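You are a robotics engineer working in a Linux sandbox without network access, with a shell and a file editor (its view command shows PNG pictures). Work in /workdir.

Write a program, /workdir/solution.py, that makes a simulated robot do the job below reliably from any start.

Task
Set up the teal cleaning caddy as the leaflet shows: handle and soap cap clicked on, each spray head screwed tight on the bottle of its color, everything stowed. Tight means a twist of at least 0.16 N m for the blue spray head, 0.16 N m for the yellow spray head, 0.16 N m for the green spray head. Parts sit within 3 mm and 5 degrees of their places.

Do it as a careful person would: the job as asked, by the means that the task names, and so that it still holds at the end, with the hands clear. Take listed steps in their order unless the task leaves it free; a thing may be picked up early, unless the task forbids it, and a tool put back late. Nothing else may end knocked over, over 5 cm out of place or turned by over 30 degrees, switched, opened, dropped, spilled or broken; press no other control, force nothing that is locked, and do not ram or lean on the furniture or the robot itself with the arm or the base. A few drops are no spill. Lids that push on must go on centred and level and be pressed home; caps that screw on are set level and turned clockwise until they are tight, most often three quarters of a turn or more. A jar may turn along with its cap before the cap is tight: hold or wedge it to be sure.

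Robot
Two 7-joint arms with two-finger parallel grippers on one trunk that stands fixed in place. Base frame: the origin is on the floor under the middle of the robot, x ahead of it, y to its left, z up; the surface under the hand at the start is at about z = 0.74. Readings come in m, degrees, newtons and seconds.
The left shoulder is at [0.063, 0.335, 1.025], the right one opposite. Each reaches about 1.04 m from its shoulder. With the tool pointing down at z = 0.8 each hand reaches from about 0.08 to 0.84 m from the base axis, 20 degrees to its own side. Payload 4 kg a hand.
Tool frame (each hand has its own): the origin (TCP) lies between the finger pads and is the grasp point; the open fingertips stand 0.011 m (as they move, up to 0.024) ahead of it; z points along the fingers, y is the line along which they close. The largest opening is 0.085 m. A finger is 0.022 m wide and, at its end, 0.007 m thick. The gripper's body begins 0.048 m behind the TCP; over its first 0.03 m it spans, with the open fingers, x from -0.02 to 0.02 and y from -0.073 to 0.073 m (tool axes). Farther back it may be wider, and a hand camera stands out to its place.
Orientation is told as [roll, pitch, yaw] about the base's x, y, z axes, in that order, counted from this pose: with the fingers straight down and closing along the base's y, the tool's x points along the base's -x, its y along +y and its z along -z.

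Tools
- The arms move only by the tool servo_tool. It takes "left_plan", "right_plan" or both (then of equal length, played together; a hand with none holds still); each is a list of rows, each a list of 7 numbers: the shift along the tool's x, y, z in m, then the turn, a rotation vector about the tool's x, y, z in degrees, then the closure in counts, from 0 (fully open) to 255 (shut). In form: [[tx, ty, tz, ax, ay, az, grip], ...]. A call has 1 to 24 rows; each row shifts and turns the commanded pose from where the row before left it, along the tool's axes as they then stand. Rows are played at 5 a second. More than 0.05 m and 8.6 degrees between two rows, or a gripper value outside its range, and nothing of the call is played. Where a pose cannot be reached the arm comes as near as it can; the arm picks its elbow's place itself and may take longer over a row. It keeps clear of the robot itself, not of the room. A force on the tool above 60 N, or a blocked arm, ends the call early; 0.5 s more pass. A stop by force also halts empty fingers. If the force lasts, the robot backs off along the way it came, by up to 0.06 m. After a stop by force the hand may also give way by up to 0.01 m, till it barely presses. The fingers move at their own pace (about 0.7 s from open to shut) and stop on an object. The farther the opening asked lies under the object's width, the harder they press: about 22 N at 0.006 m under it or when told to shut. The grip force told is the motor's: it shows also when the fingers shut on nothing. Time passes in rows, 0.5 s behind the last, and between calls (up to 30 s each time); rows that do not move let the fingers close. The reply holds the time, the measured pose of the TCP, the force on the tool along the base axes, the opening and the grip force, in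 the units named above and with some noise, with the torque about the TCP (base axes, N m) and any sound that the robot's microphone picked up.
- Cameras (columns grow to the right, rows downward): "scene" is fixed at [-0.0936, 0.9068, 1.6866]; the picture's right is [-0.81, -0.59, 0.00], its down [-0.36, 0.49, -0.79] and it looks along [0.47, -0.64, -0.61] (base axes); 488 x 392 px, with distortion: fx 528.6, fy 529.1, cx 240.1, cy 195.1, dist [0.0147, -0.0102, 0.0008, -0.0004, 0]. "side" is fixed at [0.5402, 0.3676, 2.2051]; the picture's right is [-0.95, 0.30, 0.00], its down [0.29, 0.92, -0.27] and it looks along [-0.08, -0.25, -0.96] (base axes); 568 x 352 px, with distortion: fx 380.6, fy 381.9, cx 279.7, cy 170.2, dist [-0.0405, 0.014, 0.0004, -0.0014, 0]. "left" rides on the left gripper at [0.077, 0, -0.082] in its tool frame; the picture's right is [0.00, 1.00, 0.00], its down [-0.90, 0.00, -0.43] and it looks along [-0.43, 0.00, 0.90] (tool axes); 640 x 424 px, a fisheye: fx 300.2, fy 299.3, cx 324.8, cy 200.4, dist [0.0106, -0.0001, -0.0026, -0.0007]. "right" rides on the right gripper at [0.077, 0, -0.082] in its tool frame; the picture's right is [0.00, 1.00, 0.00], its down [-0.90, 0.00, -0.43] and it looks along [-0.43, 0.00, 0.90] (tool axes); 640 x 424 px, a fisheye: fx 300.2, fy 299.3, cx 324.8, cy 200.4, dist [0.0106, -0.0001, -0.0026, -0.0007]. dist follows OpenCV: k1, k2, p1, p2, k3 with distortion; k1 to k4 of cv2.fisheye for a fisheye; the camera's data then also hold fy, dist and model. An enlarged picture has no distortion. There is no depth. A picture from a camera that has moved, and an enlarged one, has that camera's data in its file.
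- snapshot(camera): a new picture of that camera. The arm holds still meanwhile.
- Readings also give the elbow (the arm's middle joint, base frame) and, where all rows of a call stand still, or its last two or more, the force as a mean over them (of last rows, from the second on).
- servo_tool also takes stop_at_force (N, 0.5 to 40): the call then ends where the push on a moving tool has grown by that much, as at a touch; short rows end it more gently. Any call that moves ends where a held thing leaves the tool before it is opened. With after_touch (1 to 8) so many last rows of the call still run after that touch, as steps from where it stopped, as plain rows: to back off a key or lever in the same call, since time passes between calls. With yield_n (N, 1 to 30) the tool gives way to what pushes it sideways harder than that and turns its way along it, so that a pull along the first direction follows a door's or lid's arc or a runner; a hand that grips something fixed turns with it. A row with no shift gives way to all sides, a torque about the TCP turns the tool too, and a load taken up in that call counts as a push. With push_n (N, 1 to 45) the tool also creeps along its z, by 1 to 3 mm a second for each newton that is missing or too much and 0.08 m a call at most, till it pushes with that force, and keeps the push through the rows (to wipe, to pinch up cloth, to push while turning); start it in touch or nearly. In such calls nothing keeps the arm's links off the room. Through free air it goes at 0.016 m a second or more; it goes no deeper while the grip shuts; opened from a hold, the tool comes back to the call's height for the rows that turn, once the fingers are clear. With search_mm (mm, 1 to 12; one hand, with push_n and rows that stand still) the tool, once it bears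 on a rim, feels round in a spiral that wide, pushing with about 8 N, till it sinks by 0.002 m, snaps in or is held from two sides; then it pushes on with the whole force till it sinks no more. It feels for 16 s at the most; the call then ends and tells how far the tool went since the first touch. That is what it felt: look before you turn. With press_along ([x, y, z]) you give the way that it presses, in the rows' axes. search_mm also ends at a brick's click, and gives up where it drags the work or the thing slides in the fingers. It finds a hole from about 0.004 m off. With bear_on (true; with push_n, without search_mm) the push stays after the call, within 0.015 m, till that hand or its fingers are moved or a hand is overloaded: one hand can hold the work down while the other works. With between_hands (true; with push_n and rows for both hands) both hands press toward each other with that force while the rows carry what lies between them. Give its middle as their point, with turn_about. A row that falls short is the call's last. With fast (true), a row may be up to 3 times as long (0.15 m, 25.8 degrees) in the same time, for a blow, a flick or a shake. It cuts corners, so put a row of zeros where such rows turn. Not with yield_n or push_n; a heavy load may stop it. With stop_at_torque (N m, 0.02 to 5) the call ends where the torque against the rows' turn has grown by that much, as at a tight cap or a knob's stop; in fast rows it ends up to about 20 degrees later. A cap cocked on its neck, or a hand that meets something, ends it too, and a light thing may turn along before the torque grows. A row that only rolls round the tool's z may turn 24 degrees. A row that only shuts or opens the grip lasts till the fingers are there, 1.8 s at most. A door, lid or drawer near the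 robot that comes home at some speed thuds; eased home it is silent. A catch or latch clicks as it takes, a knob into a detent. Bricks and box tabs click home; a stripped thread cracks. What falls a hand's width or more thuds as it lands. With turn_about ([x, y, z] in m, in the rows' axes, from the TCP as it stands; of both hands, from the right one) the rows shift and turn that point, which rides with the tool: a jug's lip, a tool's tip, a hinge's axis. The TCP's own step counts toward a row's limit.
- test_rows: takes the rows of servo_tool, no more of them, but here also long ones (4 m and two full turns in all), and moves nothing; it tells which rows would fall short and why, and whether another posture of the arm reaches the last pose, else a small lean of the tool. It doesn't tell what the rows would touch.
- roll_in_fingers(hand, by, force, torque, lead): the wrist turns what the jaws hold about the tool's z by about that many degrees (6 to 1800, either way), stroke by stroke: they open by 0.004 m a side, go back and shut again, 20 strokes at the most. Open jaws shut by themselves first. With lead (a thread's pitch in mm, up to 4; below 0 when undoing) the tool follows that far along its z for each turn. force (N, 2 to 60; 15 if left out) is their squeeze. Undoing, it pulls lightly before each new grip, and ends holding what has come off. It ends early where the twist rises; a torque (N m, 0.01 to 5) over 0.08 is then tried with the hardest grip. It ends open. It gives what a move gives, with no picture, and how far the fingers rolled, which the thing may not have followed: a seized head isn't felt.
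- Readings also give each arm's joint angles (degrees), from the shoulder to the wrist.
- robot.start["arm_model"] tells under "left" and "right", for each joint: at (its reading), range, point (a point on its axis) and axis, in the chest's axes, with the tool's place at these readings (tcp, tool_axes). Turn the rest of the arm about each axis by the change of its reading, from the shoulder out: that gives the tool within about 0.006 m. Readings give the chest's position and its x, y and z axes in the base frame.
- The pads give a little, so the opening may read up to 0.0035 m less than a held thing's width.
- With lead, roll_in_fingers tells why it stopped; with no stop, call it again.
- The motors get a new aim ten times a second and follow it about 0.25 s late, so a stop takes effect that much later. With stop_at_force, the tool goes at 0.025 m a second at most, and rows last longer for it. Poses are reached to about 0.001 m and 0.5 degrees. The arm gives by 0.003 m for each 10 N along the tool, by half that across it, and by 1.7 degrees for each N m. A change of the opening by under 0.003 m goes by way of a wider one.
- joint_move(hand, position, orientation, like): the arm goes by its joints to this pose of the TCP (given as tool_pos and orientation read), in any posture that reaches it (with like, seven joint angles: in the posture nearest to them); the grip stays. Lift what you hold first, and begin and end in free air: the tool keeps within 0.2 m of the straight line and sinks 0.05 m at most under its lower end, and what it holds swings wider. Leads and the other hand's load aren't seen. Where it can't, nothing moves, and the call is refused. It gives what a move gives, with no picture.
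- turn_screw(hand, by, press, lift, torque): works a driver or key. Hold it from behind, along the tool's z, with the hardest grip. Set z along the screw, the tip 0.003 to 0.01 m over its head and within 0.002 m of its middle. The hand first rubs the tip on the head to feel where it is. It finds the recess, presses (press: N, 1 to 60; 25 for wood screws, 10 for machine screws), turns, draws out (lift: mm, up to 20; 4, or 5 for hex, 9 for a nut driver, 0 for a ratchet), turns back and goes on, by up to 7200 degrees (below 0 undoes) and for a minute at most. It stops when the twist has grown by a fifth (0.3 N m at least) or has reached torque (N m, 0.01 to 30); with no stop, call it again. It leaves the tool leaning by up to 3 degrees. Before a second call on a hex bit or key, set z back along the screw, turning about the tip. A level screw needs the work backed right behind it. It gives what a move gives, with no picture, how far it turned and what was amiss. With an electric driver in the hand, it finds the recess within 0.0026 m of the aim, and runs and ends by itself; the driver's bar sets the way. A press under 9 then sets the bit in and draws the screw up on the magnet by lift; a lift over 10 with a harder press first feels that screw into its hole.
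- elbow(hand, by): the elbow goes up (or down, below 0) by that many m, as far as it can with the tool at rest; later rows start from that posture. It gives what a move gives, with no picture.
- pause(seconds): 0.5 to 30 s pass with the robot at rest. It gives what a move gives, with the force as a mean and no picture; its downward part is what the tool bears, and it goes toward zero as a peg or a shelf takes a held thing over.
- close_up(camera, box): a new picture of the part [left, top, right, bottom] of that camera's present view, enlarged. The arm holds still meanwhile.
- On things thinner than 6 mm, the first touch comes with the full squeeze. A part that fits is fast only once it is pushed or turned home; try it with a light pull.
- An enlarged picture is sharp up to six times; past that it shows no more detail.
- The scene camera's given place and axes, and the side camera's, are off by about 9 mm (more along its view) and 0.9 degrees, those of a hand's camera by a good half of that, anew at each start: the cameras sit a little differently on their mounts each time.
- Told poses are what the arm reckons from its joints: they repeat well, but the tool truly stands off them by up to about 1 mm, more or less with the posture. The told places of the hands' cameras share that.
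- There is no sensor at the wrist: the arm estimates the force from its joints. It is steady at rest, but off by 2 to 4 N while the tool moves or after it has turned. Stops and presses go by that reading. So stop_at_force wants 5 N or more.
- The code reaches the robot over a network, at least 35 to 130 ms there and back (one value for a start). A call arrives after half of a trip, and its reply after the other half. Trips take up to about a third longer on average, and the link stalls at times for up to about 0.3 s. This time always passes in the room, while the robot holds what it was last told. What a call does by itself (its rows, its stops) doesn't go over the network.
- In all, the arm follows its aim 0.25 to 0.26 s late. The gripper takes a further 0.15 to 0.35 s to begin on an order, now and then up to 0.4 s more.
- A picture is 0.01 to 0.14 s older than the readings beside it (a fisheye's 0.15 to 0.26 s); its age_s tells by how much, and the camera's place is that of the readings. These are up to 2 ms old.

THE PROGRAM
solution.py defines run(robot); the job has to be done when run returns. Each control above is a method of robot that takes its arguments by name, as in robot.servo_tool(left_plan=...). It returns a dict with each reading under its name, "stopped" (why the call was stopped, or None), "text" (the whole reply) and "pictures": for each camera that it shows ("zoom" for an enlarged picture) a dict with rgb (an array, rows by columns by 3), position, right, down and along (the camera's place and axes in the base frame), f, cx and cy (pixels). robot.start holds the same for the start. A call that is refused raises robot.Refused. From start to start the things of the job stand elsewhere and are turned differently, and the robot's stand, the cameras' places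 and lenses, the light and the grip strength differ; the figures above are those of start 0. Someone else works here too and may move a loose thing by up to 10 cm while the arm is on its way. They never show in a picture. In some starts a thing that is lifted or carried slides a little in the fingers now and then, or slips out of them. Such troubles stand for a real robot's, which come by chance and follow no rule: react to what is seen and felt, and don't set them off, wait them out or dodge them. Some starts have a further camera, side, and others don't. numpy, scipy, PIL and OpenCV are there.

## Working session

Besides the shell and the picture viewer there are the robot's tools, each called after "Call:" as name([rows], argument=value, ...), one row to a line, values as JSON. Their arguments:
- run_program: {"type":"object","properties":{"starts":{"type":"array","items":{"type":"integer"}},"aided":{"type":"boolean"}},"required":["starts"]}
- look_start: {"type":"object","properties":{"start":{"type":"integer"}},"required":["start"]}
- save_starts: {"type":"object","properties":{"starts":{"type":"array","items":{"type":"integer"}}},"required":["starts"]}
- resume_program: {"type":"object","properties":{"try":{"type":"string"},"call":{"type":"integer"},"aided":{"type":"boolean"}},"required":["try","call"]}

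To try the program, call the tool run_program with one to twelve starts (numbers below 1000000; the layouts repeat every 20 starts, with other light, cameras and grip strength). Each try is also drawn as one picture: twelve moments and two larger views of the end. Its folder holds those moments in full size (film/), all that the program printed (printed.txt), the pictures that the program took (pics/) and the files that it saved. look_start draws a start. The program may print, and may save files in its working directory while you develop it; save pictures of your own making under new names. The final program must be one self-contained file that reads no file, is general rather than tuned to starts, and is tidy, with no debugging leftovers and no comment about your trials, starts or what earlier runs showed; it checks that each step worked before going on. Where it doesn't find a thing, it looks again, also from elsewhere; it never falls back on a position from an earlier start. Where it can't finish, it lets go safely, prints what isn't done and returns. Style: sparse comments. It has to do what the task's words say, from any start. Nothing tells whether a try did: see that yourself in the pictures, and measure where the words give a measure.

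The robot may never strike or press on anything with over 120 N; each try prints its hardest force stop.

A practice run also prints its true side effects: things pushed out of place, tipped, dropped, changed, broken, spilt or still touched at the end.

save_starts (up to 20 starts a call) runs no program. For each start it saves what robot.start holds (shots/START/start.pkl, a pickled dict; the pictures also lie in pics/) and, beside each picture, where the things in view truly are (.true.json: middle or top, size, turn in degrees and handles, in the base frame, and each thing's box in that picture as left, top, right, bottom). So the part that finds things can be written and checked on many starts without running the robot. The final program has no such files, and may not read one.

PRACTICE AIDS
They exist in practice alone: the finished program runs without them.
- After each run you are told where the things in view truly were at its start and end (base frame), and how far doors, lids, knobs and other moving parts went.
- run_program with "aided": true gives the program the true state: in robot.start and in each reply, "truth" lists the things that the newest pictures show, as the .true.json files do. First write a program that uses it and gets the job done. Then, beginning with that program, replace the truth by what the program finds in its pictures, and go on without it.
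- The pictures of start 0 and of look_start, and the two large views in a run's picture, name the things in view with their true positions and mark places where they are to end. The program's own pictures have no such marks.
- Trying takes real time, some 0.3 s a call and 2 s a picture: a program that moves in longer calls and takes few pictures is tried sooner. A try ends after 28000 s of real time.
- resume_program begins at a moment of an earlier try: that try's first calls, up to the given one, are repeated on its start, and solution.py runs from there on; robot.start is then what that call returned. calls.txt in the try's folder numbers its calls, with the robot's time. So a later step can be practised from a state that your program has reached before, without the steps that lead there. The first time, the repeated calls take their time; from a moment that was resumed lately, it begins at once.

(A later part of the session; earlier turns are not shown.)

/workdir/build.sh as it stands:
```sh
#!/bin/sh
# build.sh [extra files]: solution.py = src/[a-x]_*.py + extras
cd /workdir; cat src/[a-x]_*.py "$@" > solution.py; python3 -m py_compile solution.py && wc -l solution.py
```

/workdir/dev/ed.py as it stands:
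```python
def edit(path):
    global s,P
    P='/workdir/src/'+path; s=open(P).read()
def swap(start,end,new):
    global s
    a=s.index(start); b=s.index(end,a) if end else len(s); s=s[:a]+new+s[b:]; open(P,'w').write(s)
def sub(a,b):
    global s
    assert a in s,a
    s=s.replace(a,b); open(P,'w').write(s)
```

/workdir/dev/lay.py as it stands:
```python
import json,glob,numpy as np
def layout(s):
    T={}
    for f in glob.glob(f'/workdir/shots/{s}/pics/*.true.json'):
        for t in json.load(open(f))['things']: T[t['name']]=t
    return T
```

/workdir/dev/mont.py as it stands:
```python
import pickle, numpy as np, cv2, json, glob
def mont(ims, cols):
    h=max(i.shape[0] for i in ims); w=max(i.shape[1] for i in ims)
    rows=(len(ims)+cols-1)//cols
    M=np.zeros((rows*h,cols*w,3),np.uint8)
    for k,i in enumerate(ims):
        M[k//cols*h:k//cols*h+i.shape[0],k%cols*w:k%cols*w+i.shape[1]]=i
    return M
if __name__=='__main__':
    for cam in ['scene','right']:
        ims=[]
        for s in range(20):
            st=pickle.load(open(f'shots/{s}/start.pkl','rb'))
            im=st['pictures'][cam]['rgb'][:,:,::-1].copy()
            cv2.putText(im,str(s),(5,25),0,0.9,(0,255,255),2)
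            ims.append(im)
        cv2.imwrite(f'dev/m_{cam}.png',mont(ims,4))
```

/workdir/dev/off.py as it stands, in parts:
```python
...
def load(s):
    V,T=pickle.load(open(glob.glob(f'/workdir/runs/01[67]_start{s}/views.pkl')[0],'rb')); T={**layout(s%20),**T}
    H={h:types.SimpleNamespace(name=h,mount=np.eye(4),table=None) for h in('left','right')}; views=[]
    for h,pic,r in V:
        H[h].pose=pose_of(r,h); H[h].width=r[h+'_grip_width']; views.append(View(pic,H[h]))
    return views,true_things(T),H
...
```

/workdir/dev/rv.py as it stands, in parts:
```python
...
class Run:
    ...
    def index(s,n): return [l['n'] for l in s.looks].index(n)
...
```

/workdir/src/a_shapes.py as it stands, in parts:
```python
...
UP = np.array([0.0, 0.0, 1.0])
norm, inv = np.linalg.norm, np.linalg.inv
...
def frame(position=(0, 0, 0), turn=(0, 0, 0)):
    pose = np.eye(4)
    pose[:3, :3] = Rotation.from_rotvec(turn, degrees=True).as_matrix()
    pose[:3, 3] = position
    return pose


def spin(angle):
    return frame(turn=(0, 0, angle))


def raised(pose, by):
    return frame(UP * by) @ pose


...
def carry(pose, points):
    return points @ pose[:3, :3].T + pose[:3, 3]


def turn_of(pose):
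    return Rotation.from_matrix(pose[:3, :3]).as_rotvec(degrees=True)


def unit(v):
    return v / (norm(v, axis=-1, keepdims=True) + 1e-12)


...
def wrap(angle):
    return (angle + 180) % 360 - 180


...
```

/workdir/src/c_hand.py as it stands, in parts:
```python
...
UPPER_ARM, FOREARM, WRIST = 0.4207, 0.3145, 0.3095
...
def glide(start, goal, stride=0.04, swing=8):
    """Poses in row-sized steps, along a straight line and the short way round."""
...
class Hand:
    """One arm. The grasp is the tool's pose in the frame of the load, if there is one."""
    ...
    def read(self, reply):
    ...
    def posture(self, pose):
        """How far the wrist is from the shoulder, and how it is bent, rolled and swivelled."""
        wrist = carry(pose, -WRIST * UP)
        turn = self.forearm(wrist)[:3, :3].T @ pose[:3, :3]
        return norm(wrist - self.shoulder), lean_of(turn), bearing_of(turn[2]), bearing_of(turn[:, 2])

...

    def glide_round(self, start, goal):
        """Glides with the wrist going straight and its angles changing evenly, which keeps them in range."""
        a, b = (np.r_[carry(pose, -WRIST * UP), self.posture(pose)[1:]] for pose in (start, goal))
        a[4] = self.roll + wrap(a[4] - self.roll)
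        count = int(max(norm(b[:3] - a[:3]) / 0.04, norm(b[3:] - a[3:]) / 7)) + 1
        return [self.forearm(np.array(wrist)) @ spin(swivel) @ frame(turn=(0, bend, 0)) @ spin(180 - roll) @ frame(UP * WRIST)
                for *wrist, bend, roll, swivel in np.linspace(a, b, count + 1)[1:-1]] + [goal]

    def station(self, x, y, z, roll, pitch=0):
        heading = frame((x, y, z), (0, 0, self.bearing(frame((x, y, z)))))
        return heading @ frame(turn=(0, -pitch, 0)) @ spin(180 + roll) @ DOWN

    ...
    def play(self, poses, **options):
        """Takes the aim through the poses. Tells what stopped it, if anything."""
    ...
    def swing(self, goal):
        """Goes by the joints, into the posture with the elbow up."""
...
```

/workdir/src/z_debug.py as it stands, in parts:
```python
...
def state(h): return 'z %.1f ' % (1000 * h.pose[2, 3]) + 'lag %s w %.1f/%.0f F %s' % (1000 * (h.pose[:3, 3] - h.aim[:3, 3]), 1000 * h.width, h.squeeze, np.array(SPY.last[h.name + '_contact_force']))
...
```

```bash
cd /workdir; cat dev/resume.py dev/st.py dev/x4.py dev/p4.py; sed -n 338,352p runs/031_start70/calls.txt | cut -c1-150
```

```text
"""resume.py RUN 'step words' [extra files]: builds solution.py that goes on from that step; prints the call"""
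import sys,pickle,base64,os
steps,_=pickle.load(open(f'/workdir/runs/{sys.argv[1]}/state.pkl','rb'))
st=[s for k,s in steps if ' '.join(k).startswith(sys.argv[2])][0]
open('/workdir/dev/_r.py','w').write('\nRESUME=%r\n'%base64.b64encode(pickle.dumps(st)))
os.system('sh /workdir/build.sh dev/_r.py src/z_debug.py '+' '.join(sys.argv[3:])); print('call',st['n'])
"""job=state('030_90',282): the Job as it stood at the first step from that call on"""
from off import *
import os
np.set_printoptions(precision=3,suppress=True,linewidth=200)
def state(run,n):
    d=glob.glob('/workdir/runs/'+run.replace('_','_start'))[0]; S,_=pickle.load(open(d+'/state.pkl','rb'))
    what,st=[s for s in S if s[1]['n']>=n][0]; print(what,st['n'])
    job=Job.__new__(Job); job.hands=[]; import off
    slab=Thing('table',frame(UP*TABLE),Shape(Piece('any',1000*st['table'],True),spacing=.03)); off.find_table=lambda v:slab
    sc=job.scene=Scene([]); sc.things={k:Thing(k,p) for k,p in st['things'].items()}; sc.lost,sc.fast=st['lost'],st['fast']
    sc.seats,sc.racked=({k:(sc.things[h],s) for k,(h,s) in st[w].items()} for w in('seats','racked'))
    for x in st['hands']:
        h=Hand.__new__(Hand); h.__dict__.update(x); h.load=h.load and sc.things[h.load]; job.hands.append(h)
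    job.__dict__.update(st['job']); return job
def top(things,extra=(),size=420,area=(.28,.95,-.35,.45)):
    k=size/(area[1]-area[0]); im=np.full((size,int(k*(area[3]-area[2])),3),200,np.uint8)
    C={'teal':(140,140,0),'blue':(255,0,0),'yellow':(0,220,220),'green':(0,160,0),'purple':(200,0,160),'orange':(0,120,255),'white':(255,255,255),'black':(30,30,30),'wood':(70,120,160),'brown':(40,60,90),'any':(150,150,150)}
    ps=sorted([(carry(t.pose,p.corners),p.colour) for t in (*things,*extra) if t.name!='walls' for p in t.shape.pieces if p.colour!='table'],key=lambda x:x[0][:,2].max())
    for c,col in ps:
        h=cv2.convexHull(np.c_[(area[3]-c[:,1])*k,(area[1]-c[:,0])*k].astype(np.int32)); cv2.fillConvexPoly(im,h,C.get(col,(180,220,230))); cv2.polylines(im,[h],True,(0,0,0),1)
    return im

# forced drops: in each start a few parts are let fall once on their way to the caddy
import random
_travel, _drop = Job.travel, {}
def _dropping(self, hand, goal):
    if not _drop:
        rnd = _drop['rnd'] = random.Random(int(1e6 * self.scene.things['caddy'].place[0]))
        _drop['names'] = set(rnd.sample([n for n in PARTS if n not in globals().get('NODROP', ())], globals().get('DROPS', 3)))
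        log('DROPPLAN', _drop['names'])
    if hand.load and hand.load.name in _drop['names']:
        _drop['names'].remove(hand.load.name)
        path = plan_route(hand, hand.within_reach(goal), self.obstacles(hand))
        k = int(len(path) * _drop['rnd'].uniform(0.05, 0.7)); keep = hand.closure
        hand.play(path[:k + 1]); hand.closure = closure_for(hand.width + 0.01); hand.play(path[k:k + 3])
        log('DROPPED', hand.load.name, 'frac %.2f' % (k / len(path)), 1000 * hand.load.middle, 'lowest', round(1000 * carry(hand.load.pose, hand.load.shape.corners)[:, 2].min()))
        hand.closure = keep; hand.play([hand.aim] * 4)
        raise Trouble('forced drop')
    return _travel(self, hand, goal)
Job.travel = _dropping
"""p4.py seed count kinds: planning for lying things"""
from p1 import *
rng=np.random.default_rng(int(sys.argv[1]))
def lying(t,sc):
    for k in range(500):
        lean=[(90,0,0),(-90,0,0),(0,90,0)][rng.integers(2 if kind(t.name) in('head','handle') else 3)]
        f=rng.uniform(-.1,.9); spot=t.place[:2]*(1-f)+sc.things['caddy'].place[:2]*f+rng.normal(size=2)*.06
        P=frame((*spot,0),(0,0,rng.uniform(0,360)))@frame(turn=lean)@frame(-t.shape.middle); P=raised(P,TABLE-carry(P,t.shape.corners)[:,2].min())
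        near,far,right,left=sc.area
        if near+.02<spot[0]<far-.02 and right+.02<spot[1]<left-.02 and clearance(carry(raised(P,.003),t.shape.skin),sc.others(t),.002)>=.002: return likeliest(Thing(t.name,P))
for i in range(int(sys.argv[2])):
    s=int(rng.integers(20)); hands,sc=setup(s); T=sc.things
    n=rng.choice([p for p in PARTS if not sys.argv[3:] or kind(p) in sys.argv[3:]])
    for m in PARTS[:PARTS.index(n)]: seated(T[m],T[place_of(m).host])
    t=T[n]; P=lying(t,sc); t0=time.time()
    if P is None: continue
    t.pose=P
    free=clearance(carry(raised(t.pose,.05),t.shape.skin)-UP*.0,[],1); near=min((o.shape.distance(carry(inv(o.pose),carry(t.pose,t.shape.skin))).min(),o.name) for o in sc.others(t))
    head='%2d %-13s %s top%4.0f near %s %.0f:'%(s,n,np.round(t.middle[:2],2),wrap(bearing_of(t.pose[:,2])),near[1],1000*near[0])
    w=move(hands,sc,n)[0]
    if w=='**NOPLAN' and n!='handle' and (R:=sc.retreats(t)): sc.shift(T['caddy'],frame(R[0])@T['caddy'].pose); w='SHIFT '+move(hands,sc,n)[0]
    print(head,w,'%.0fs'%(time.time()-t0),flush=True)
338 774.9 s snapshot
339 776.3 s servo_tool
340 782.0 s servo_tool
341 787.5 s servo_tool
342 792.0 s servo_tool
343 793.1 s servo_tool
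344 797.6 s servo_tool
345 798.8 s servo_tool
346 798.8 s snapshot
347 798.9 s snapshot
348 803.4 s servo_tool
349 810.4 s servo_tool
350 814.0 s servo_tool
351 814.8 s servo_tool
352 815.6 s servo_tool
```

```bash
cd /workdir; cat dev/off.py | head -20; python3 - <<'E'
import pickle,numpy as np
np.set_printoptions(precision=4,suppress=True,linewidth=200)
S,L=pickle.load(open('runs/031_start70/state.pkl','rb'))
P={l['n']:l['hands'][0]['pose'] for l in L if l['n'] in (338,346,357,380,392)}
for k,v in P.items(): print(k,v[:3].tolist().__repr__()[:0],v[:3].round(3).tolist())
open('dev/x5.py','w').write('''
def run(robot):
    np.set_printoptions(suppress=True, precision=1, linewidth=200)
    A, B = np.array(%r), np.array(%r)
    A[2, 3] += 0.03; B[2, 3] += 0.06
    h = Hand(robot, "left")
    def say(w, r=None): print(w, r and r['time_s'], np.round(h.joints), (1000 * h.elbow).round(), np.round(h.posture(h.pose)[1:]), (1000 * (h.pose - h.aim)[:3, 3]).round(1))
    h.swing(h.station(0.42, 0.45, 1.15, 0)); say('park')
    def elbow():
        try:
            r = robot.elbow(hand="left", by=0.3); h.read(r); say(' elbow', r); print('   ', r['text'][:0], r['stopped'])
        except robot.Refused as e: print('refused', e)
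    elbow()
    for goal in (A, B, h.station(0.42, 0.45, 1.15, 0)):
        path = h.glide_round(h.aim, goal); print(len(path))
        for i in range(0, len(path), 10):
            h.play(path[i:i + 10]); say('play'); elbow()
''' % (P[346].tolist(), P[357].tolist()))
E
sh build.sh dev/x5.py
```

```text
"""offline helpers"""
import sys,pickle,glob,time,types
sys.path.insert(0,'/workdir/dev')
from mont import mont
from lay import layout
for _f in sorted(glob.glob('/workdir/src/[a-x]_*.py')): exec(compile(open(_f).read(),_f,'exec'))
TRUE={'caddy':'cleaning caddy','leaflet':'leaflet','handle':'caddy handle','dryer box':'dryer sheet box','soap':'soap bottle','bag roll':'trash bag roll','eraser':'eraser pad','brush':'scrub brush','soap cap':'soap cap','stand':'drying stand','holder':'slotted holder'}
for _c in COLOURS: TRUE[_c+' head']=_c+' spray head'; TRUE[_c+' bottle']=_c+' spray bottle'
def true_things(T):
    out={}
    for n,k in TRUE.items():
        if k in T:
            t=T[k]; P=frame([*t['centre'][:2],t['foot_top_z'][0]],(0,0,t['yaw']+(90 if n=='holder' else 0)))
            if 'head' in n: P=P@frame((0.013,0,0.1))
            out[n]=Thing(n,P)
    return out
def pose_of(r,h):
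    P=frame(r[h+'_tool_pos']); P[:3,:3]=Rotation.from_euler('xyz',r[h+'_orientation'],degrees=True).as_matrix(); return P@DOWN
def load(s):
    V,T=pickle.load(open(glob.glob(f'/workdir/runs/01[67]_start{s}/views.pkl')[0],'rb')); T={**layout(s%20),**T}
338  [[0.094, 0.996, -0.009, 0.518], [0.994, -0.094, -0.054, 0.131], [-0.054, -0.003, -0.999, 0.806]]
346  [[-0.137, -0.002, 0.991, 0.44], [-0.005, 1.0, 0.001, 0.049], [-0.991, -0.005, -0.137, 1.078]]
357  [[-0.054, 0.898, 0.437, 0.581], [0.111, 0.44, -0.891, 0.096], [-0.992, 0.0, -0.124, 1.039]]
380  [[-0.05, 0.9, 0.432, 0.58], [0.105, 0.435, -0.894, 0.098], [-0.993, 0.0, -0.117, 1.042]]
392  [[-0.051, 0.902, 0.429, 0.578], [0.105, 0.432, -0.896, 0.102], [-0.993, -0.0, -0.117, 0.96]]
2003 solution.py
```

Call:
run_program(starts=[70], aided=true)

```text
start 70: the program ran to its end; ended at 45 s after 22 calls; force stops 0; side effects: none; picture: runs/032_start70/film.png
truly, at the start (base frame, m): cleaning caddy middle [0.622, 0.007, 0.77], turned 88.0 degrees; blue spray bottle middle [0.591, 0.293, 0.808], turned 61.0 degrees; yellow spray bottle middle [0.425, 0.244, 0.808], turned 173.0 degrees; green spray bottle middle [0.533, 0.193, 0.808], turned -91.0 degrees; dryer sheet box middle [0.605, -0.417, 0.79], turned 179.0 degrees; eraser pad middle [0.579, -0.193, 0.787], turned 60.0 degrees; soap bottle middle [0.471, 0.097, 0.791], turned 67.0 degrees; trash bag roll middle [0.47, 0.015, 0.787], turned -122.0 degrees; scrub brush middle [0.653, -0.211, 0.789], turned 177.0 degrees; caddy handle middle [0.616, -0.324, 0.826], turned -10.0 degrees; blue spray head middle [0.582, 0.407, 0.84], turned -83.0 degrees; yellow spray head middle [0.666, 0.418, 0.84], turned -83.0 degrees; green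 spray head middle [0.75, 0.428, 0.84], turned -83.0 degrees; soap cap middle [0.484, -0.185, 0.75], turned -110.0 degrees; slotted holder middle [0.617, -0.322, 0.758], turned -100.0 degrees
truly, at the end (base frame, m): cleaning caddy middle [0.622, 0.007, 0.77], turned 88.0 degrees; blue spray bottle middle [0.591, 0.293, 0.808], turned 61.0 degrees; yellow spray bottle middle [0.425, 0.244, 0.808], turned 173.0 degrees; green spray bottle middle [0.533, 0.193, 0.808], turned -91.0 degrees; dryer sheet box middle [0.605, -0.417, 0.79], turned 179.0 degrees; eraser pad middle [0.579, -0.193, 0.787], turned 60.0 degrees; soap bottle middle [0.471, 0.097, 0.791], turned 67.0 degrees; trash bag roll middle [0.47, 0.015, 0.787], turned -122.0 degrees; scrub brush middle [0.653, -0.211, 0.789], turned 177.0 degrees; caddy handle middle [0.616, -0.324, 0.826], turned -10.0 degrees; blue spray head middle [0.582, 0.407, 0.84], turned -83.0 degrees; yellow spray head middle [0.666, 0.418, 0.84], turned -83.0 degrees; green spray head middle [0.75, 0.428, 0.84], turned -83.0 degrees; soap cap middle [0.484, -0.185, 0.75], turned -110.0 degrees; slotted holder middle [0.617, -0.322, 0.758], turned -100.0 degrees
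park None [-18.   9.   1.  78.  -0.  94.   0.] [ 121.  356. 1440.] [94.  0. -0.] [ 0.5  0.  -0.1]
 elbow 8.3 [-18.   9.   1.  78.  -0.  94.   0.] [ 121.  355. 1440.] [94.  0. -0.] [ 0.5 -0.1  0.1]
     None
15
play None [ 10.  -3. -29. 130.  66.  79.  21.] [  35.  341. 1445.] [ 82. -20.  66.] [ 0.4 -0.6 -0. ]
 elbow 16.4 [ 10.  -3. -29. 130.  66.  79.  21.] [  35.  341. 1445.] [ 82. -20.  66.] [ 0.1 -0.3  0.2]
     None
play None [ 42.  25. -43. 130. 101.  94.  32.] [ 194.  219. 1408.] [ 76. -29.  98.] [-0.5 -0.1 -0.2]
 elbow 22.6 [ 47.  23. -36. 130. 100.  90.  32.] [ 174.  216. 1413.] [ 76. -29.  99.] [ 0.1 -0.8  0.1]
     None
31
play None [ 26.  18. -23. 138.  36.  79.   2.] [ 174.  280. 1427.] [75. -9. 34.] [-0.4 -0.6 -0.3]
 elbow 30.6 [ 26.  18. -23. 138.  36.  79.   2.] [ 174.  280. 1427.] [75. -9. 34.] [-0.2 -0.7 -0.2]
     None
play None [ 23.  17. -20. 138.  26.  77.  -0.] [ 174.  287. 1428.] [75. -6. 24.] [ 51.6 239.2   6.4]
 elbow 33.8 [ 23.  17. -20. 138.  26.  77.  -0.] [ 174.  287. 1428.] [75. -6. 24.] [ 51.6 239.2   6.4]
     None
play None [ 24.  17. -21. 138.  25.  78.  -0.] [ 174.  287. 1427.] [75. -6. 23.] [-370.4  320.6 -124.4]
 elbow 36.2 [ 24.  17. -21. 138.  25.  78.  -0.] [ 174.  287. 1427.] [75. -6. 23.] [-370.4  320.6 -124.4]
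     None
play None [ 24.  17. -21. 138.  25.  78.  -0.] [ 174.  287. 1427.] [75. -6. 23.] [-414.8  299.2 -144.1]
 elbow 37.8 [ 24.  17. -21. 138.  25.  78.  -0.] [ 174.  287. 1427.] [75. -6. 23.] [-414.8  299.2 -144.1]
     None
16
play None [ 23. -17. -12. 122.  21.  68. 100.] [ -50.  383. 1427.] [ 71. -93.  25.] [-122.4   65.2  -40.6]
 elbow 42.4 [ 23. -17. -12. 122.  21.  68. 100.] [ -50.  383. 1428.] [ 71. -93.  25.] [-122.5   65.5  -41. ]
     None
play None [ 41. -23.   1. 104.  -8.  69. 126.] [ -63.  443. 1411.] [  69. -126.   -9.] [-159.1 -346.7   49. ]
 elbow 45.2 [ 41. -23.   1. 104.  -9.  69. 126.] [ -63.  443. 1411.] [  69. -126.   -9.] [-159.1 -346.3   48.9]
     None
```

```bash
cd /workdir; export OMP_NUM_THREADS=1 OPENBLAS_NUM_THREADS=1; cat dev/p1.py; for d in runs/02[5-9]* runs/03[01]*; do awk -v d=$(basename $d) '/ FIT /{w=$4" "$5} /DROPPED/{skip=$1} /stopped:.*left the tool/{ if ($1-skip>4) printf "%s[%s] ", d, w}' $d/log.txt; done; echo; sed -n '/^def handle_shape/,/^def bottle_shape/p' src/a_shapes.py; cd dev; timeout 300 python3 p4.py 1 12 handle | cut -c1-200
```

```text
from off import *
np.set_printoptions(linewidth=200,suppress=True)
def make_scene(T):
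    global find_table
    import off
    c=T['caddy'].place; near=min(t.place[0] for t in T.values())-0.045
    slab=Thing('table',frame(UP*TABLE),Shape(Piece('any',[(1000*x,1000*y,z) for x in(near,near+.6) for y in(c[1]-.65,c[1]+.57) for z in(-1,0)],True),spacing=.03))
    off.find_table=lambda v:slab
    sc=Scene([])
    for n,t in T.items(): sc.things[n].pose=t.pose; sc.lost.discard(n)
    sc.things['leaflet'].pose=frame((near+.48,c[1]-.03,TABLE),(0,0,-90)); sc.lost.discard('leaflet')
    sc.add_racks(); return sc
def setup(s):
    st=pickle.load(open(f'/workdir/shots/{s}/start.pkl','rb')); rb=types.SimpleNamespace(start=st)
    sc=make_scene(true_things(layout(s)))
    for r in sorted(glob.glob('/workdir/runs/0[2-9]?_start*/state.pkl'))[::-1]:
        if int(r.split('start')[1].split('/')[0])%20==s and int(r[14:17])>=25:
            try: sc.things['leaflet'].pose=[l for l in pickle.load(open(r,'rb'))[1] if l['things']][0]['things']['leaflet']; break
            except Exception: pass
    return [Hand(rb,n) for n in('left','right')],sc
def put_hand(h,pose,width,load=None,grasp=DOWN):
    h.pose=h.aim=pose; h.width=width; h.closure=closure_for(width); h.roll=h.posture(pose)[2]; h.load,h.grasp=load,grasp
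    if load: load.pose=pose@inv(grasp)
def route(h,goal,others):
    try: path=plan_route(h,h.within_reach(goal),others)
    except Trouble: return None
    body=hand_skin(h.width)
    if h.load: body=np.r_[body,carry(inv(h.grasp),h.load.shape.skin)]
    rolls=[h.posture(p)[2] for p in path]
    return max(carry(p,body)[:,2].min() for p in path),max(np.abs(np.diff(rolls)).max(),max(gap(a,b)[1] for a,b in zip(path,path[1:])))
def seated(t,host):
    pl=place_of(t.name); t.pose=host.pose@frame(UP*.1205)@spin(-90) if 'head' in t.name else host.pose@pl.seat
def move(hands,sc,n,depth=0,early=False):
    T=sc.things; t=T[n]; pl=place_of(n); host=T[pl.host]; others=sc.obstacles(t); words=''
    lift=max(.02,lift_for(carry(t.pose,t.shape.skin),others)+.008); goals=[] if early else seatings(t,host); entry=pl.entry
    c,p=plan_move(hands,t,goals,entry,lift,others); aside=not p
    if aside: goals,entry=sc.clearings(t),HOVER; c,p=plan_move(hands,t,goals,entry,lift,others)
    if not p: return '**NOPLAN',True
    h=p.hand; pitch=angle_between(p.tool[:3,2],-UP); goal=best_goal(reachings(h,p.grasp,goals,entry),t,p.grasp,p.width,others)[1]
    put_hand(h,h.station(.42,.5*h.side,1.15,0),p.opening); r0=route(h,backed(p.tool,hover_over(t,p.tool)),others+[t])
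    put_hand(h,raised(p.tool,lift),p.width,t,p.grasp); r=route(h,raised(goal,entry+(0 if aside else .012 if 'head' in n else HOVER))@p.grasp,others); h.load=None
    words='%s%.1f r%.0f p%.0f>%.0f w%.0f l%.0f %s%s'%(h.name[0],c,1000*room(p.tool,p.opening,others),pitch,angle_between((goal@p.grasp)[:3,2],-UP),p.width*1000,1000*lift,'h%.2f/%.0f'%r if r else 'NOROUTE','' if r0 else ' NOWAY')
    if aside:
        t.pose=goal; more='' if early else move(hands,sc,n,depth+1)[0] if depth<2 else '**LOOP'
        return words+' ASIDE%s t%.0f '%(np.round(goal[:2,3],2),t.tilt*0+lean_of(goal))+more,True
    return words,c>1.5 or not r or not r0 or r[0]>0.97 or r[1]>20
if __name__=='__main__':
  for s in map(int,sys.argv[1:]):
    hands,sc=setup(s); T=sc.things; out=[]; t0=time.time()
    for n in PARTS[7:]:
        host,later=sc.foresee(T[n]); _,p=plan_move(hands,T[n],seatings(T[n],host),place_of(n).entry,.02,later)
        if not p or room(p.tool,p.opening,later)<.005: out.append('EARLY '+n+' '+move(hands,sc,n,early=True)[0])
    for n in PARTS:
        if n in sc.lost: out.append(n+' unknown'); continue
        words,odd=move(hands,sc,n); seated(T[n],T[place_of(n).host])
        if odd: out.append(n[0]+kind(n)[:2]+' '+words)
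    print(s,'%.0fs'%(time.time()-t0),' | '.join(out),flush=True)
025_start64[blue head] 026_start66[] 026_start72[blue head] 028_start88[green head] 030_start87[soap ] 030_start90[blue bottle] 030_start90[yellow head] 030_start91[bag roll] 031_start70[green head] 031_start78[brush ] 031_start78[brush ] 031_start79[brush ] 031_start83[blue bottle] 031_start83[green bottle] 031_start83[bag roll] 
def handle_shape():
    foot = plate(2, (129, 0), (131, 5), (131, 56), (128, 60), (75, 98))
    neck = plate(2, (75, 98), (69, 106), (67, 114))
    post = plate(2, (44, 114), (67, 114), (62, 148), (58, 156), (48, 161), (44, 161))
    return Shape(Piece("teal", foot + mirrored(foot)), Piece("teal", neck + mirrored(neck)), Piece("teal", post),
                 Piece("teal", mirrored(post)), Piece("teal", block(48, 7, (142, 161), 2.5)), repeat=180,
                 spacing=0.006, flat=True)


def bottle_shape(colour):
19 handle        [ 0.79 -0.35] top  42 near soap 3: **NOPLAN 1s
11 handle        [ 0.69 -0.41] top 129 near holder 20: r11.8 r5 p24>90 w19 l20 h0.87/13 2s
17 handle        [ 0.54 -0.41] top  93 near holder -0: r11.9 r1 p8>90 w19 l20 h0.86/12 1s
18 handle        [ 0.43 -0.46] top  60 near holder 1: r90.8 r6 p0>90 w19 l20 h0.83/10 ASIDE[ 0.44 -0.33] t90 r3.1 r12 p34>56 w14 l20 h0.90/8 4s
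 6 handle        [ 0.57 -0.56] top  51 near holder 22: r9.4 r6 p0>90 w19 l20 h0.83/12 2s
 2 handle        [ 0.46 -0.36] top  53 near holder 19: r10.1 r6 p24>90 w19 l20 h0.87/13 1s
 0 handle        [ 0.41 -0.31] top 142 near brush 10: **NOPLAN 4s
17 handle        [ 0.54 -0.41] top  90 near holder -0: r92.8 r1 p0>90 w19 l20 h0.87/11 ASIDE[ 0.45 -0.33] t90 r3.3 r12 p34>56 w14 l20 h0.88/7 5s
```

```bash
cd /workdir; python3 - <<'E'
import sys; sys.path.insert(0,'dev')
import ed
ed.edit('c_hand.py')
ed.swap('    def glide_round(self','    def station(','''    def glide_round(self, start, goal, stride=0.04):
        """Glides with the wrist's angles changing evenly, which keeps them in range, and the wrist going
        straight, but no closer to the shoulder than it has to."""
        a, b = (np.r_[carry(pose, -WRIST * UP) - self.shoulder, self.posture(pose)[1:]] for pose in (start, goal))
        a[4] = self.roll + wrap(a[4] - self.roll)
        count = int(max(norm(b[:3] - a[:3]), norm(b[3:] - a[3:]) / 175) / stride) + 1
        lengths, poses = np.minimum(np.linspace(norm(a[:3]), norm(b[:3]), count + 1), 0.38), []
        for (*wrist, bend, roll, swivel), least in zip(np.linspace(a, b, count + 1), lengths):
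            forearm = self.forearm(self.shoulder + unit(np.array(wrist)) * max(norm(wrist), least))
            poses.append(forearm @ spin(swivel) @ frame(turn=(0, bend, 0)) @ spin(180 - roll) @ frame(UP * WRIST))
        return poses[1:-1] + [goal]

''')
s=open('dev/x5.py').read()
s=s[:s.index('    elbow()\n    for goal')]+'''    import time
    def test(path):
        rows, last = [], h.aim
        for pose in path:
            step, last = inv(last) @ pose, pose
            rows.append([*map(float, step[:3, 3]), *map(float, turn_of(step)), 0])
        t = time.time(); r = robot.test_rows(left_plan=rows); print('TEST %.1f' % (time.time() - t), {k: v for k, v in r.items() if k != 'pictures'})
    A[2, 3] -= 0.03; B[2, 3] -= 0.06
    for goal in (A, B, h.station(0.42, 0.45, 1.15, 0)):
        path = h.glide_round(h.aim, goal); print(len(path))
        test(path[::-2][::-1])
        if goal is B: test(glide(h.aim, raised(goal, 0.5), 0.1, 20))
        for i in range(0, len(path), 12):
            h.play(path[i:i + 12]); say('play')
        elbow()
'''
open('dev/x5.py','w').write(s)
E
sh build.sh dev/x5.py
```

```text
2017 solution.py
```

Call:
run_program(starts=[70], aided=true)

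```text
start 70: the program ran to its end; ended at 49 s after 18 calls; force stops 0; side effects: none; picture: runs/033_start70/film.png
truly, at the start (base frame, m): cleaning caddy middle [0.622, 0.007, 0.77], turned 88.0 degrees; blue spray bottle middle [0.591, 0.293, 0.808], turned 61.0 degrees; yellow spray bottle middle [0.425, 0.244, 0.808], turned 173.0 degrees; green spray bottle middle [0.533, 0.193, 0.808], turned -91.0 degrees; dryer sheet box middle [0.605, -0.417, 0.79], turned 179.0 degrees; eraser pad middle [0.579, -0.193, 0.787], turned 60.0 degrees; soap bottle middle [0.471, 0.097, 0.791], turned 67.0 degrees; trash bag roll middle [0.47, 0.015, 0.787], turned -122.0 degrees; scrub brush middle [0.653, -0.211, 0.789], turned 177.0 degrees; caddy handle middle [0.616, -0.324, 0.826], turned -10.0 degrees; blue spray head middle [0.582, 0.407, 0.84], turned -83.0 degrees; yellow spray head middle [0.666, 0.418, 0.84], turned -83.0 degrees; green spray head middle [0.75, 0.428, 0.84], turned -83.0 degrees; soap cap middle [0.484, -0.185, 0.75], turned -110.0 degrees; slotted holder middle [0.617, -0.322, 0.758], turned -100.0 degrees
truly, at the end (base frame, m): cleaning caddy middle [0.622, 0.007, 0.77], turned 88.0 degrees; blue spray bottle middle [0.591, 0.293, 0.808], turned 61.0 degrees; yellow spray bottle middle [0.425, 0.244, 0.808], turned 173.0 degrees; green spray bottle middle [0.533, 0.193, 0.808], turned -91.0 degrees; dryer sheet box middle [0.605, -0.417, 0.79], turned 179.0 degrees; eraser pad middle [0.579, -0.193, 0.787], turned 60.0 degrees; soap bottle middle [0.471, 0.097, 0.791], turned 67.0 degrees; trash bag roll middle [0.47, 0.015, 0.787], turned -122.0 degrees; scrub brush middle [0.653, -0.211, 0.789],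 turned 177.0 degrees; caddy handle middle [0.616, -0.324, 0.826], turned -10.0 degrees; blue spray head middle [0.582, 0.407, 0.84], turned -83.0 degrees; yellow spray head middle [0.666, 0.418, 0.84], turned -83.0 degrees; green spray head middle [0.75, 0.428, 0.84], turned -83.0 degrees; soap cap middle [0.484, -0.185, 0.75], turned -110.0 degrees; slotted holder middle [0.617, -0.322, 0.758], turned -100.0 degrees
: 0, 'foot_top_z': [0.74, 0.8]}, {'name': 'blue spray bottle', 'centre': [0.591, 0.293, 0.808], 'size': [0.052, 0.052, 0.136], 'yaw': 61.0, 'tilt': 0, 'foot_top_z': [0.74, 0.876]}, {'name': 'yellow spray bottle', 'centre': [0.425, 0.244, 0.808], 'size': [0.052, 0.052, 0.136], 'yaw': 173.0, 'tilt': 0, 'foot_top_z': [0.74, 0.876]}, {'name': 'green spray bottle', 'centre': [0.533, 0.193, 0.808], 'size': [0.052, 0.052, 0.136], 'yaw': -91.0, 'tilt': 0, 'foot_top_z': [0.74, 0.876]}, {'name': 'dryer sheet box', 'centre': [0.605, -0.417, 0.79], 'size': [0.07, 0.03, 0.1], 'yaw': 179.0, 'tilt': 0, 'foot_top_z': [0.74, 0.84]}, {'name': 'eraser pad', 'centre': [0.579, -0.193, 0.787], 'size': [0.024, 0.05, 0.095], 'yaw': 60.0, 'tilt': 0, 'foot_top_z': [0.74, 0.835]}, {'name': 'soap bottle', 'centre': [0.471, 0.097, 0.791], 'size': [0.036, 0.036, 0.102], 'yaw': 67.0, 'tilt': 0, 'foot_top_z': [0.74, 0.842]}, {'name': 'trash bag roll', 'centre': [0.47, 0.015, 0.787], 'size': [0.034, 0.034, 0.095], 'yaw': -122.0, 'tilt': 0, 'foot_top_z': [0.74, 0.835]}, {'name': 'scrub brush', 'centre': [0.653, -0.211, 0.789], 'size': [0.035, 0.035, 0.098], 'yaw': 177.0, 'tilt': 0, 'foot_top_z': [0.74, 0.838]}, {'name': 'caddy handle', 'centre': [0.616, -0.324, 0.826], 'size': [0.262, 0.014, 0.161], 'yaw': -10.0, 'tilt': 1, 'foot_top_z': [0.746, 0.907]}, {'name': 'blue spray head', 'centre':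 [0.582, 0.407, 0.84], 'size': [0.08, 0.034, 0.161], 'yaw': -83.0, 'tilt': 0, 'foot_top_z': [0.76, 0.921]}, {'name': 'yellow spray head', 'centre': [0.666, 0.418, 0.84], 'size': [0.08, 0.034, 0.161], 'yaw': -83.0, 'tilt': 0, 'foot_top_z': [0.76, 0.921]}, {'name': 'green spray head', 'centre': [0.75, 0.428, 0.84], 'size': [0.08, 0.034, 0.161], 'yaw': -83.0, 'tilt': 0, 'foot_top_z': [0.76, 0.921]}, {'name': 'soap cap', 'centre': [0.484, -0.185, 0.75], 'size': [0.026, 0.026, 0.02], 'yaw': -110.0, 'tilt': 0, 'foot_top_z': [0.74, 0.76]}, {'name': 'leaflet', 'centre': [0.835, 0.065, 0.873], 'size': [0.42, 0.193, 0.265], 'yaw': -90.0, 'tilt': 0, 'foot_top_z': [0.74, 1.005]}, {'name': 'slotted holder', 'centre': [0.617, -0.322, 0.758], 'size': [0.064, 0.16, 0.036], 'yaw': -100.0, 'tilt': 0, 'foot_top_z': [0.74, 0.776]}]}
play None [ -4.  10.  14.  94. -28.  90.  -4.] [ 135.  341. 1439.] [ 89.   6. -26.] [-0.1  0.8 -0.1]
play None [-6.  9. 16. 78. -2. 93.  3.] [ 125.  342. 1440.] [93. -0. -0.] [ 0.3  0.5 -0.4]
 elbow 49.3 [-6.  9. 16. 78. -3. 94.  3.] [ 126.  342. 1440.] [93. -0. -0.] [ 0.4  0.7 -0.6]
     None
```

```bash
cd /workdir; sed -E "s/'truth'.*//" runs/033_start70/printed.txt | cut -c1-700
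```

```text
park None [-18.   9.   0.  78.   0.  94.   0.] [ 121.  356. 1440.] [94.  0.  0.] [ 0.1 -0.5 -0.2]
15
TEST 0.9 {'stopped': None, 'text': 'every row is in reach', 'every row is in reach': '', 
play None [ 25.  12. -37. 122.  83.  88.  17.] [ 140.  300. 1437.] [ 80. -18.  80.] [ 0.7 -0.5 -0.6]
play None [ 46.  30. -38. 132. 102.  96.  25.] [ 206.  186. 1392.] [ 77. -22. 100.] [ 0.2  0.1 -0.4]
 elbow 21.2 [ 62.  25. -17. 133. 101.  84.  24.] [ 148.  177. 1407.] [ 77. -23. 100.] [ 0.1  0.1 -0.5]
     None
31
TEST 0.3 {'stopped': None, 'text': 'every row is in reach', 'every row is in reach': '', 
TEST 0.6 {'stopped': None, 'text': 'left hand would fall short: row 6 (row 6: joint 7 at its end (1 is at the shoulder); short by 0.035 m and 5.0 degrees; another posture of the arm reaches the last pose)', 'left hand would fall short': 'row 6 (row 6: joint 7 at its end (1 is at the shoulder); short by 0.035 m and 5.0 degrees; another posture of the arm reaches the last pose)', 
play None [ 35.  25.  -5. 127.  22.  77.   2.] [ 210.  233. 1406.] [76. -4. 21.] [0.2 0.  0.1]
play None [  9.  33.   4. 121. -59.  78. -13.] [ 286.  301. 1378.] [ 76.  14. -58.] [1.2 0.6 0.2]
play None [  -3.   37.    5.  118. -106.   78.  -26.] [ 313.  347. 1360.] [  75.   25. -105.] [0.5 1.3 0.3]
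 elbow 43.7 [  -3.   37.    5.  118. -106.   78.  -26.] [ 313.  347. 1361.] [  75.   25. -105.] [0.2 1.1 0.5]
     None
16
TEST 0.2 {'stopped': None, 'text': 'every row is in reach', 'every row is in reach': '', 
play None [ -4.  10.  14.  94. -28.  90.  -4.] [ 135.  341. 1439.] [ 89.   6. -26.] [-0.1  0.8 -0.1]
play None [-6.  9. 16. 78. -2. 93.  3.] [ 125.  342. 1440.] [93. -0. -0.] [ 0.3  0.5 -0.4]
 elbow 49.3 [-6.  9. 16. 78. -3. 94.  3.] [ 126.  342. 1440.] [93. -0. -0.] [ 0.4  0.7 -0.6]
     None
```

```bash
cd /workdir; sed -n '/^def cast/,/^def clearance/p' src/a_shapes.py; sed -n '/^def fit_held/,/^def find_table/p' src/b_vision.py; sed -n 1,21p src/a_shapes.py; awk '$1>=14 && $1<=80' runs/031_start78/log.txt | grep -E 'feel|slide|check_load|inspect|TROUBLE|press|heard' | cut -c1-150 | sed -E 's/ +/ /g'
```

```text
def cast(origin, targets, things):
    """The first piece on each ray from origin through targets, with its distance and its thing."""
    rays = unit(targets - origin)
    depth = np.full(len(rays), np.inf)
    pieces, owners = np.full(len(rays), None), np.full(len(rays), None)
    for thing in things:
        to = thing.middle - origin
        near = np.flatnonzero(norm(to - np.maximum(rays @ to, 0)[:, None] * rays, axis=1) < thing.shape.radius)
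        if len(near):
            start, local = carry(inv(thing.pose), origin), rays[near] @ thing.pose[:3, :3]
            for piece in thing.shape.pieces:
                along = piece.hit(start, local)
                first = along < depth[near]
                depth[near[first]], pieces[near[first]], owners[near[first]] = along[first], piece, thing
    return depth, pieces, owners


def clearance(points, things, enough):
def fit_held(load, pads, views, others):
    """Measures a held thing that may have slid or turned between the pads; the last view is from the side."""
    slides = itertools.product(np.linspace(-0.012, 0.012, 9), np.linspace(-0.009, 0.024, 12), range(-60, 61, 4))
    poses = pads @ np.array([frame((x, 0, z), (0, turn, 0)) for x, z, turn in slides]) @ inv(pads) @ load.pose
    scores = match(load.shape, poses, views, [view.witness(load.shape.patches, []) for view in views], 200, True)
    twins = [Thing(load.name, pose) for pose in (load.pose, *poses[np.argsort(-scores)[:15:3]])]
    for twin in twins:
        adjust(views[-1:], {twin: (pads, (0.004, 0.0001, 0.004, 0.1, 5, 0.1))}, others, (7, 3))
        adjust(views, {twin: (pads, (0.002, 0.0002, 0.002, 0.3, 2, 0.3))}, others, (3, 2, 2))
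    score, best = max(((support(twin, views, others)[0], twin) for twin in twins), key=lambda find: find[0])
    return best.pose, score


def find_table(views):
"""Sets up the cleaning caddy as its leaflet shows.

Everything on the table is modelled as a few convex, coloured pieces. The same models serve to find
things in the hand cameras' pictures, to measure them, and to keep the hands and their loads clear.
"""
import collections
import contextlib
import functools
import itertools

import cv2
import numpy as np
from scipy.spatial import ConvexHull, cKDTree
from scipy.spatial.transform import Rotation

TABLE = 0.74
UP = np.array([0.0, 0.0, 1.0])
norm, inv = np.linalg.norm, np.linalg.inv


# ---------------------------------------------------------------- poses (4 x 4, metres and degrees)
 18 70 feel right [ 602.3 -497.6 909.2] 10 -> False z 908.4 lag [-0.2 0.2 -0.8] w 44.5/0 F [ 2. 0.1 -1.4]
 28 89 check_load right -> None err [ 0.6 -0.1 -0.6] yaw -0.2 tilt 0.1/0
 28 89 inspect right -> 0.6612 handle base [-0.1 0.2 1.4] turn [-0.1 0.1 0.1] err [ 0.4 -0.2 -2. ] yaw -0.3 tilt 0.1/0
 30 95 slide_of handle -> 0.001205 
 30 95 TROUBLE the handle has slid
 36 111 check_load right -> None err [ 0.3 0.2 -1.9] yaw 0.3 tilt 0.2/0
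 36 111 inspect right -> 0.6643 handle base [ 0.1 0.1 -0.4] turn [-0.1 0.1 0. ] err [ 0.3 0.2 -1.5] yaw 0.3 tilt 0.3/0
 39 118 slide_of handle -> 0.0009555 
 39 118 check_load right -> None err [ 0.1 -0.3 -1.1] yaw -0.2 tilt 0.2/1
 41 120 feel right [611.3 -85. 969.5] -> False z 969.5 lag [ 0.3 -0.5 0. ] w 14.0/39 F [-2.4 -0.9 -2.3]
 43 122 slide_of handle -> 0.0008503 
 43 122 check_load right -> None err [ 0.6 -0.7 -1. ] yaw -0.2 tilt 0.2/1
 45 126 feel right [611.2 -85.2 904.4] -> True z 933.0 lag [0. 0. 0.] w 14.0/39 F [ 0.4 -1.4 0.7]
 47 129 feel right [611.2 -87. 904.4] -> True z 932.9 lag [0. 0. 0.] w 14.0/39 F [1.6 0. 0. ]
 49 131 feel right [611.2 -83.4 904.4] -> True z 932.5 lag [0. 0. 0.] w 14.0/39 F [-0.3 -0.8 0.6]
 51 134 feel right [612.8 -86.1 904.4] -> True z 932.9 lag [0. 0. 0.] w 14.0/40 F [ 0.1 -1.9 -0.2]
 53 137 feel right [609.6 -84.3 904.4] -> True z 933.3 lag [0. 0. 0.] w 14.0/38 F [ 0. 0.7 -0.7]
 55 140 feel right [612.8 -84.3 904.4] -> True z 933.3 lag [0. 0. 0.] w 14.0/39 F [-0.3 0.2 -1.3]
 57 143 feel right [609.6 -86.1 904.4] -> True z 933.1 lag [0. 0. 0.] w 14.0/39 F [-0.4 1.2 1.1]
 59 146 feel right [611.2 -88.7 904.4] -> True z 933.2 lag [0. 0. 0.] w 14.0/39 F [ 0.6 -1.3 -0.5]
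 61 148 feel right [611.2 -81.7 904.4] -> True z 932.7 lag [0. 0. 0.] w 14.0/39 F [0.2 0.7 0.3]
 61 148 TROUBLE the handle didn't go in
 70 168 check_load right -> None err [14.9 -0.8 -3.6] yaw -0.1 tilt 0.2/14
 70 168 inspect right -> 0.666 handle base [-34.1 0.1 -4.3] turn [ -0. -13.9 0. ] err [ 0.2 -0.8 -1.6] yaw -0.2 tilt 13.9/14
 73 175 slide_of handle -> 0.001163 
 73 175 check_load right -> None err [ 0.6 -0. -1.6] yaw -0.0 tilt 0.3/0
 75 178 feel right [609.6 -94.6 968.6] -> False z 968.7 lag [-0.2 -0.4 0.1] w 14.0/38 F [-1.5 1.2 -0.4]
 77 180 slide_of handle -> 0.00124 
 77 180 check_load right -> None err [ 0.6 -0.6 -1.5] yaw -0.5 tilt 0.2/0
 79 184 heard: snap
 79 184 feel right [609.5 -94.7 903.5] -> False z 905.6 lag [0.4 0.2 2.1] w 14.0/38 F [-1.9 -0.8 4.3]
```

```bash
cd /workdir; for d in runs/029* runs/031*; do grep -A0 -E 'slide_of' $d/log.txt | awk -v d=$(basename $d | sed 's/_start/_/') '{v=$NF; if (v>0.001) printf "%s:%s:%s:%.1f ", d,$1,$(NF-2),1000*v}'; done; echo; awk '$1>=505 && $1<=575' runs/031_start83/log.txt | grep -E 'slide|check_load|inspect|TROUBLE' | cut -c1-150 | sed -E 's/ +/ /g'
```

```text
029_82:25:handle:1.1 029_82:29:handle:1.4 029_84:80:handle:1.1 029_84:84:handle:1.2 029_86:26:handle:1.2 029_86:35:handle:1.2 029_86:39:handle:1.3 029_92:52:handle:1.6 029_92:66:handle:1.1 029_92:132:bottle:4.3 029_92:331:box:4.0 031_70:357:head:1.7 031_77:250:head:1.2 031_78:30:handle:1.2 031_78:73:handle:1.2 031_78:77:handle:1.2 031_79:34:handle:1.1 031_79:340:eraser:2.6 031_83:370:eraser:4.3 031_83:482:roll:1.7 031_83:520:brush:4.0 031_83:537:brush:4.0 031_83:554:brush:4.0 031_83:567:brush:4.0 
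 516 1040 slide_of brush -> 0.000251 
 516 1040 check_load right -> None err [-0.5 -0.8 0.4] yaw 0.0 tilt 0.1/0
 520 1044 slide_of brush -> 0.004 
 520 1044 TROUBLE the brush has slid
 530 1063 check_load right -> None err [-1.5 -0.3 0.2] yaw 0.0 tilt 0.0/0
 530 1063 inspect right -> 0.6782 brush base [0.6 0. 0.1] turn [-0. -0.1 0. ] err [-0.8 -0.3 0.2] yaw 0.0 tilt 0.1/0
 533 1068 slide_of brush -> 0.0001314 
 533 1068 check_load right -> None err [-0. -0.9 -0.7] yaw 0.0 tilt 0.3/0
 537 1072 slide_of brush -> 0.004 
 537 1072 TROUBLE the brush has slid
 546 1090 check_load right -> None err [ 0.2 -0.7 0.1] yaw 0.0 tilt 0.2/0
 546 1090 inspect right -> 0.6771 brush base [ 0.4 0. -0.2] turn [-0. 0.3 -0. ] err [ 0.2 -0.7 0.4] yaw 0.0 tilt 0.4/0
 550 1096 slide_of brush -> -0.0004285 
 550 1096 check_load right -> None err [ 2.1 -0.3 3.2] yaw 0.0 tilt 0.4/1
 554 1100 slide_of brush -> 0.004 
 554 1100 TROUBLE the brush has slid
 561 1116 check_load right -> None err [ 2.5 -0.8 3.9] yaw 0.0 tilt 0.1/1
 561 1116 inspect right -> 0.6318 brush base [-3.2 0. 3.1] turn [-0. -0.2 -0. ] err [-0. -0.8 0.3] yaw 0.0 tilt 0.3/1
 563 1120 slide_of brush -> -1.562e-05 
 563 1120 check_load right -> None err [ 0.3 -0.9 0.2] yaw 0.0 tilt 0.2/1
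 567 1124 slide_of brush -> 0.004 
 567 1124 check_load right -> None err [-0.3 -0.4 -0.4] yaw 0.0 tilt 0.2/1
```

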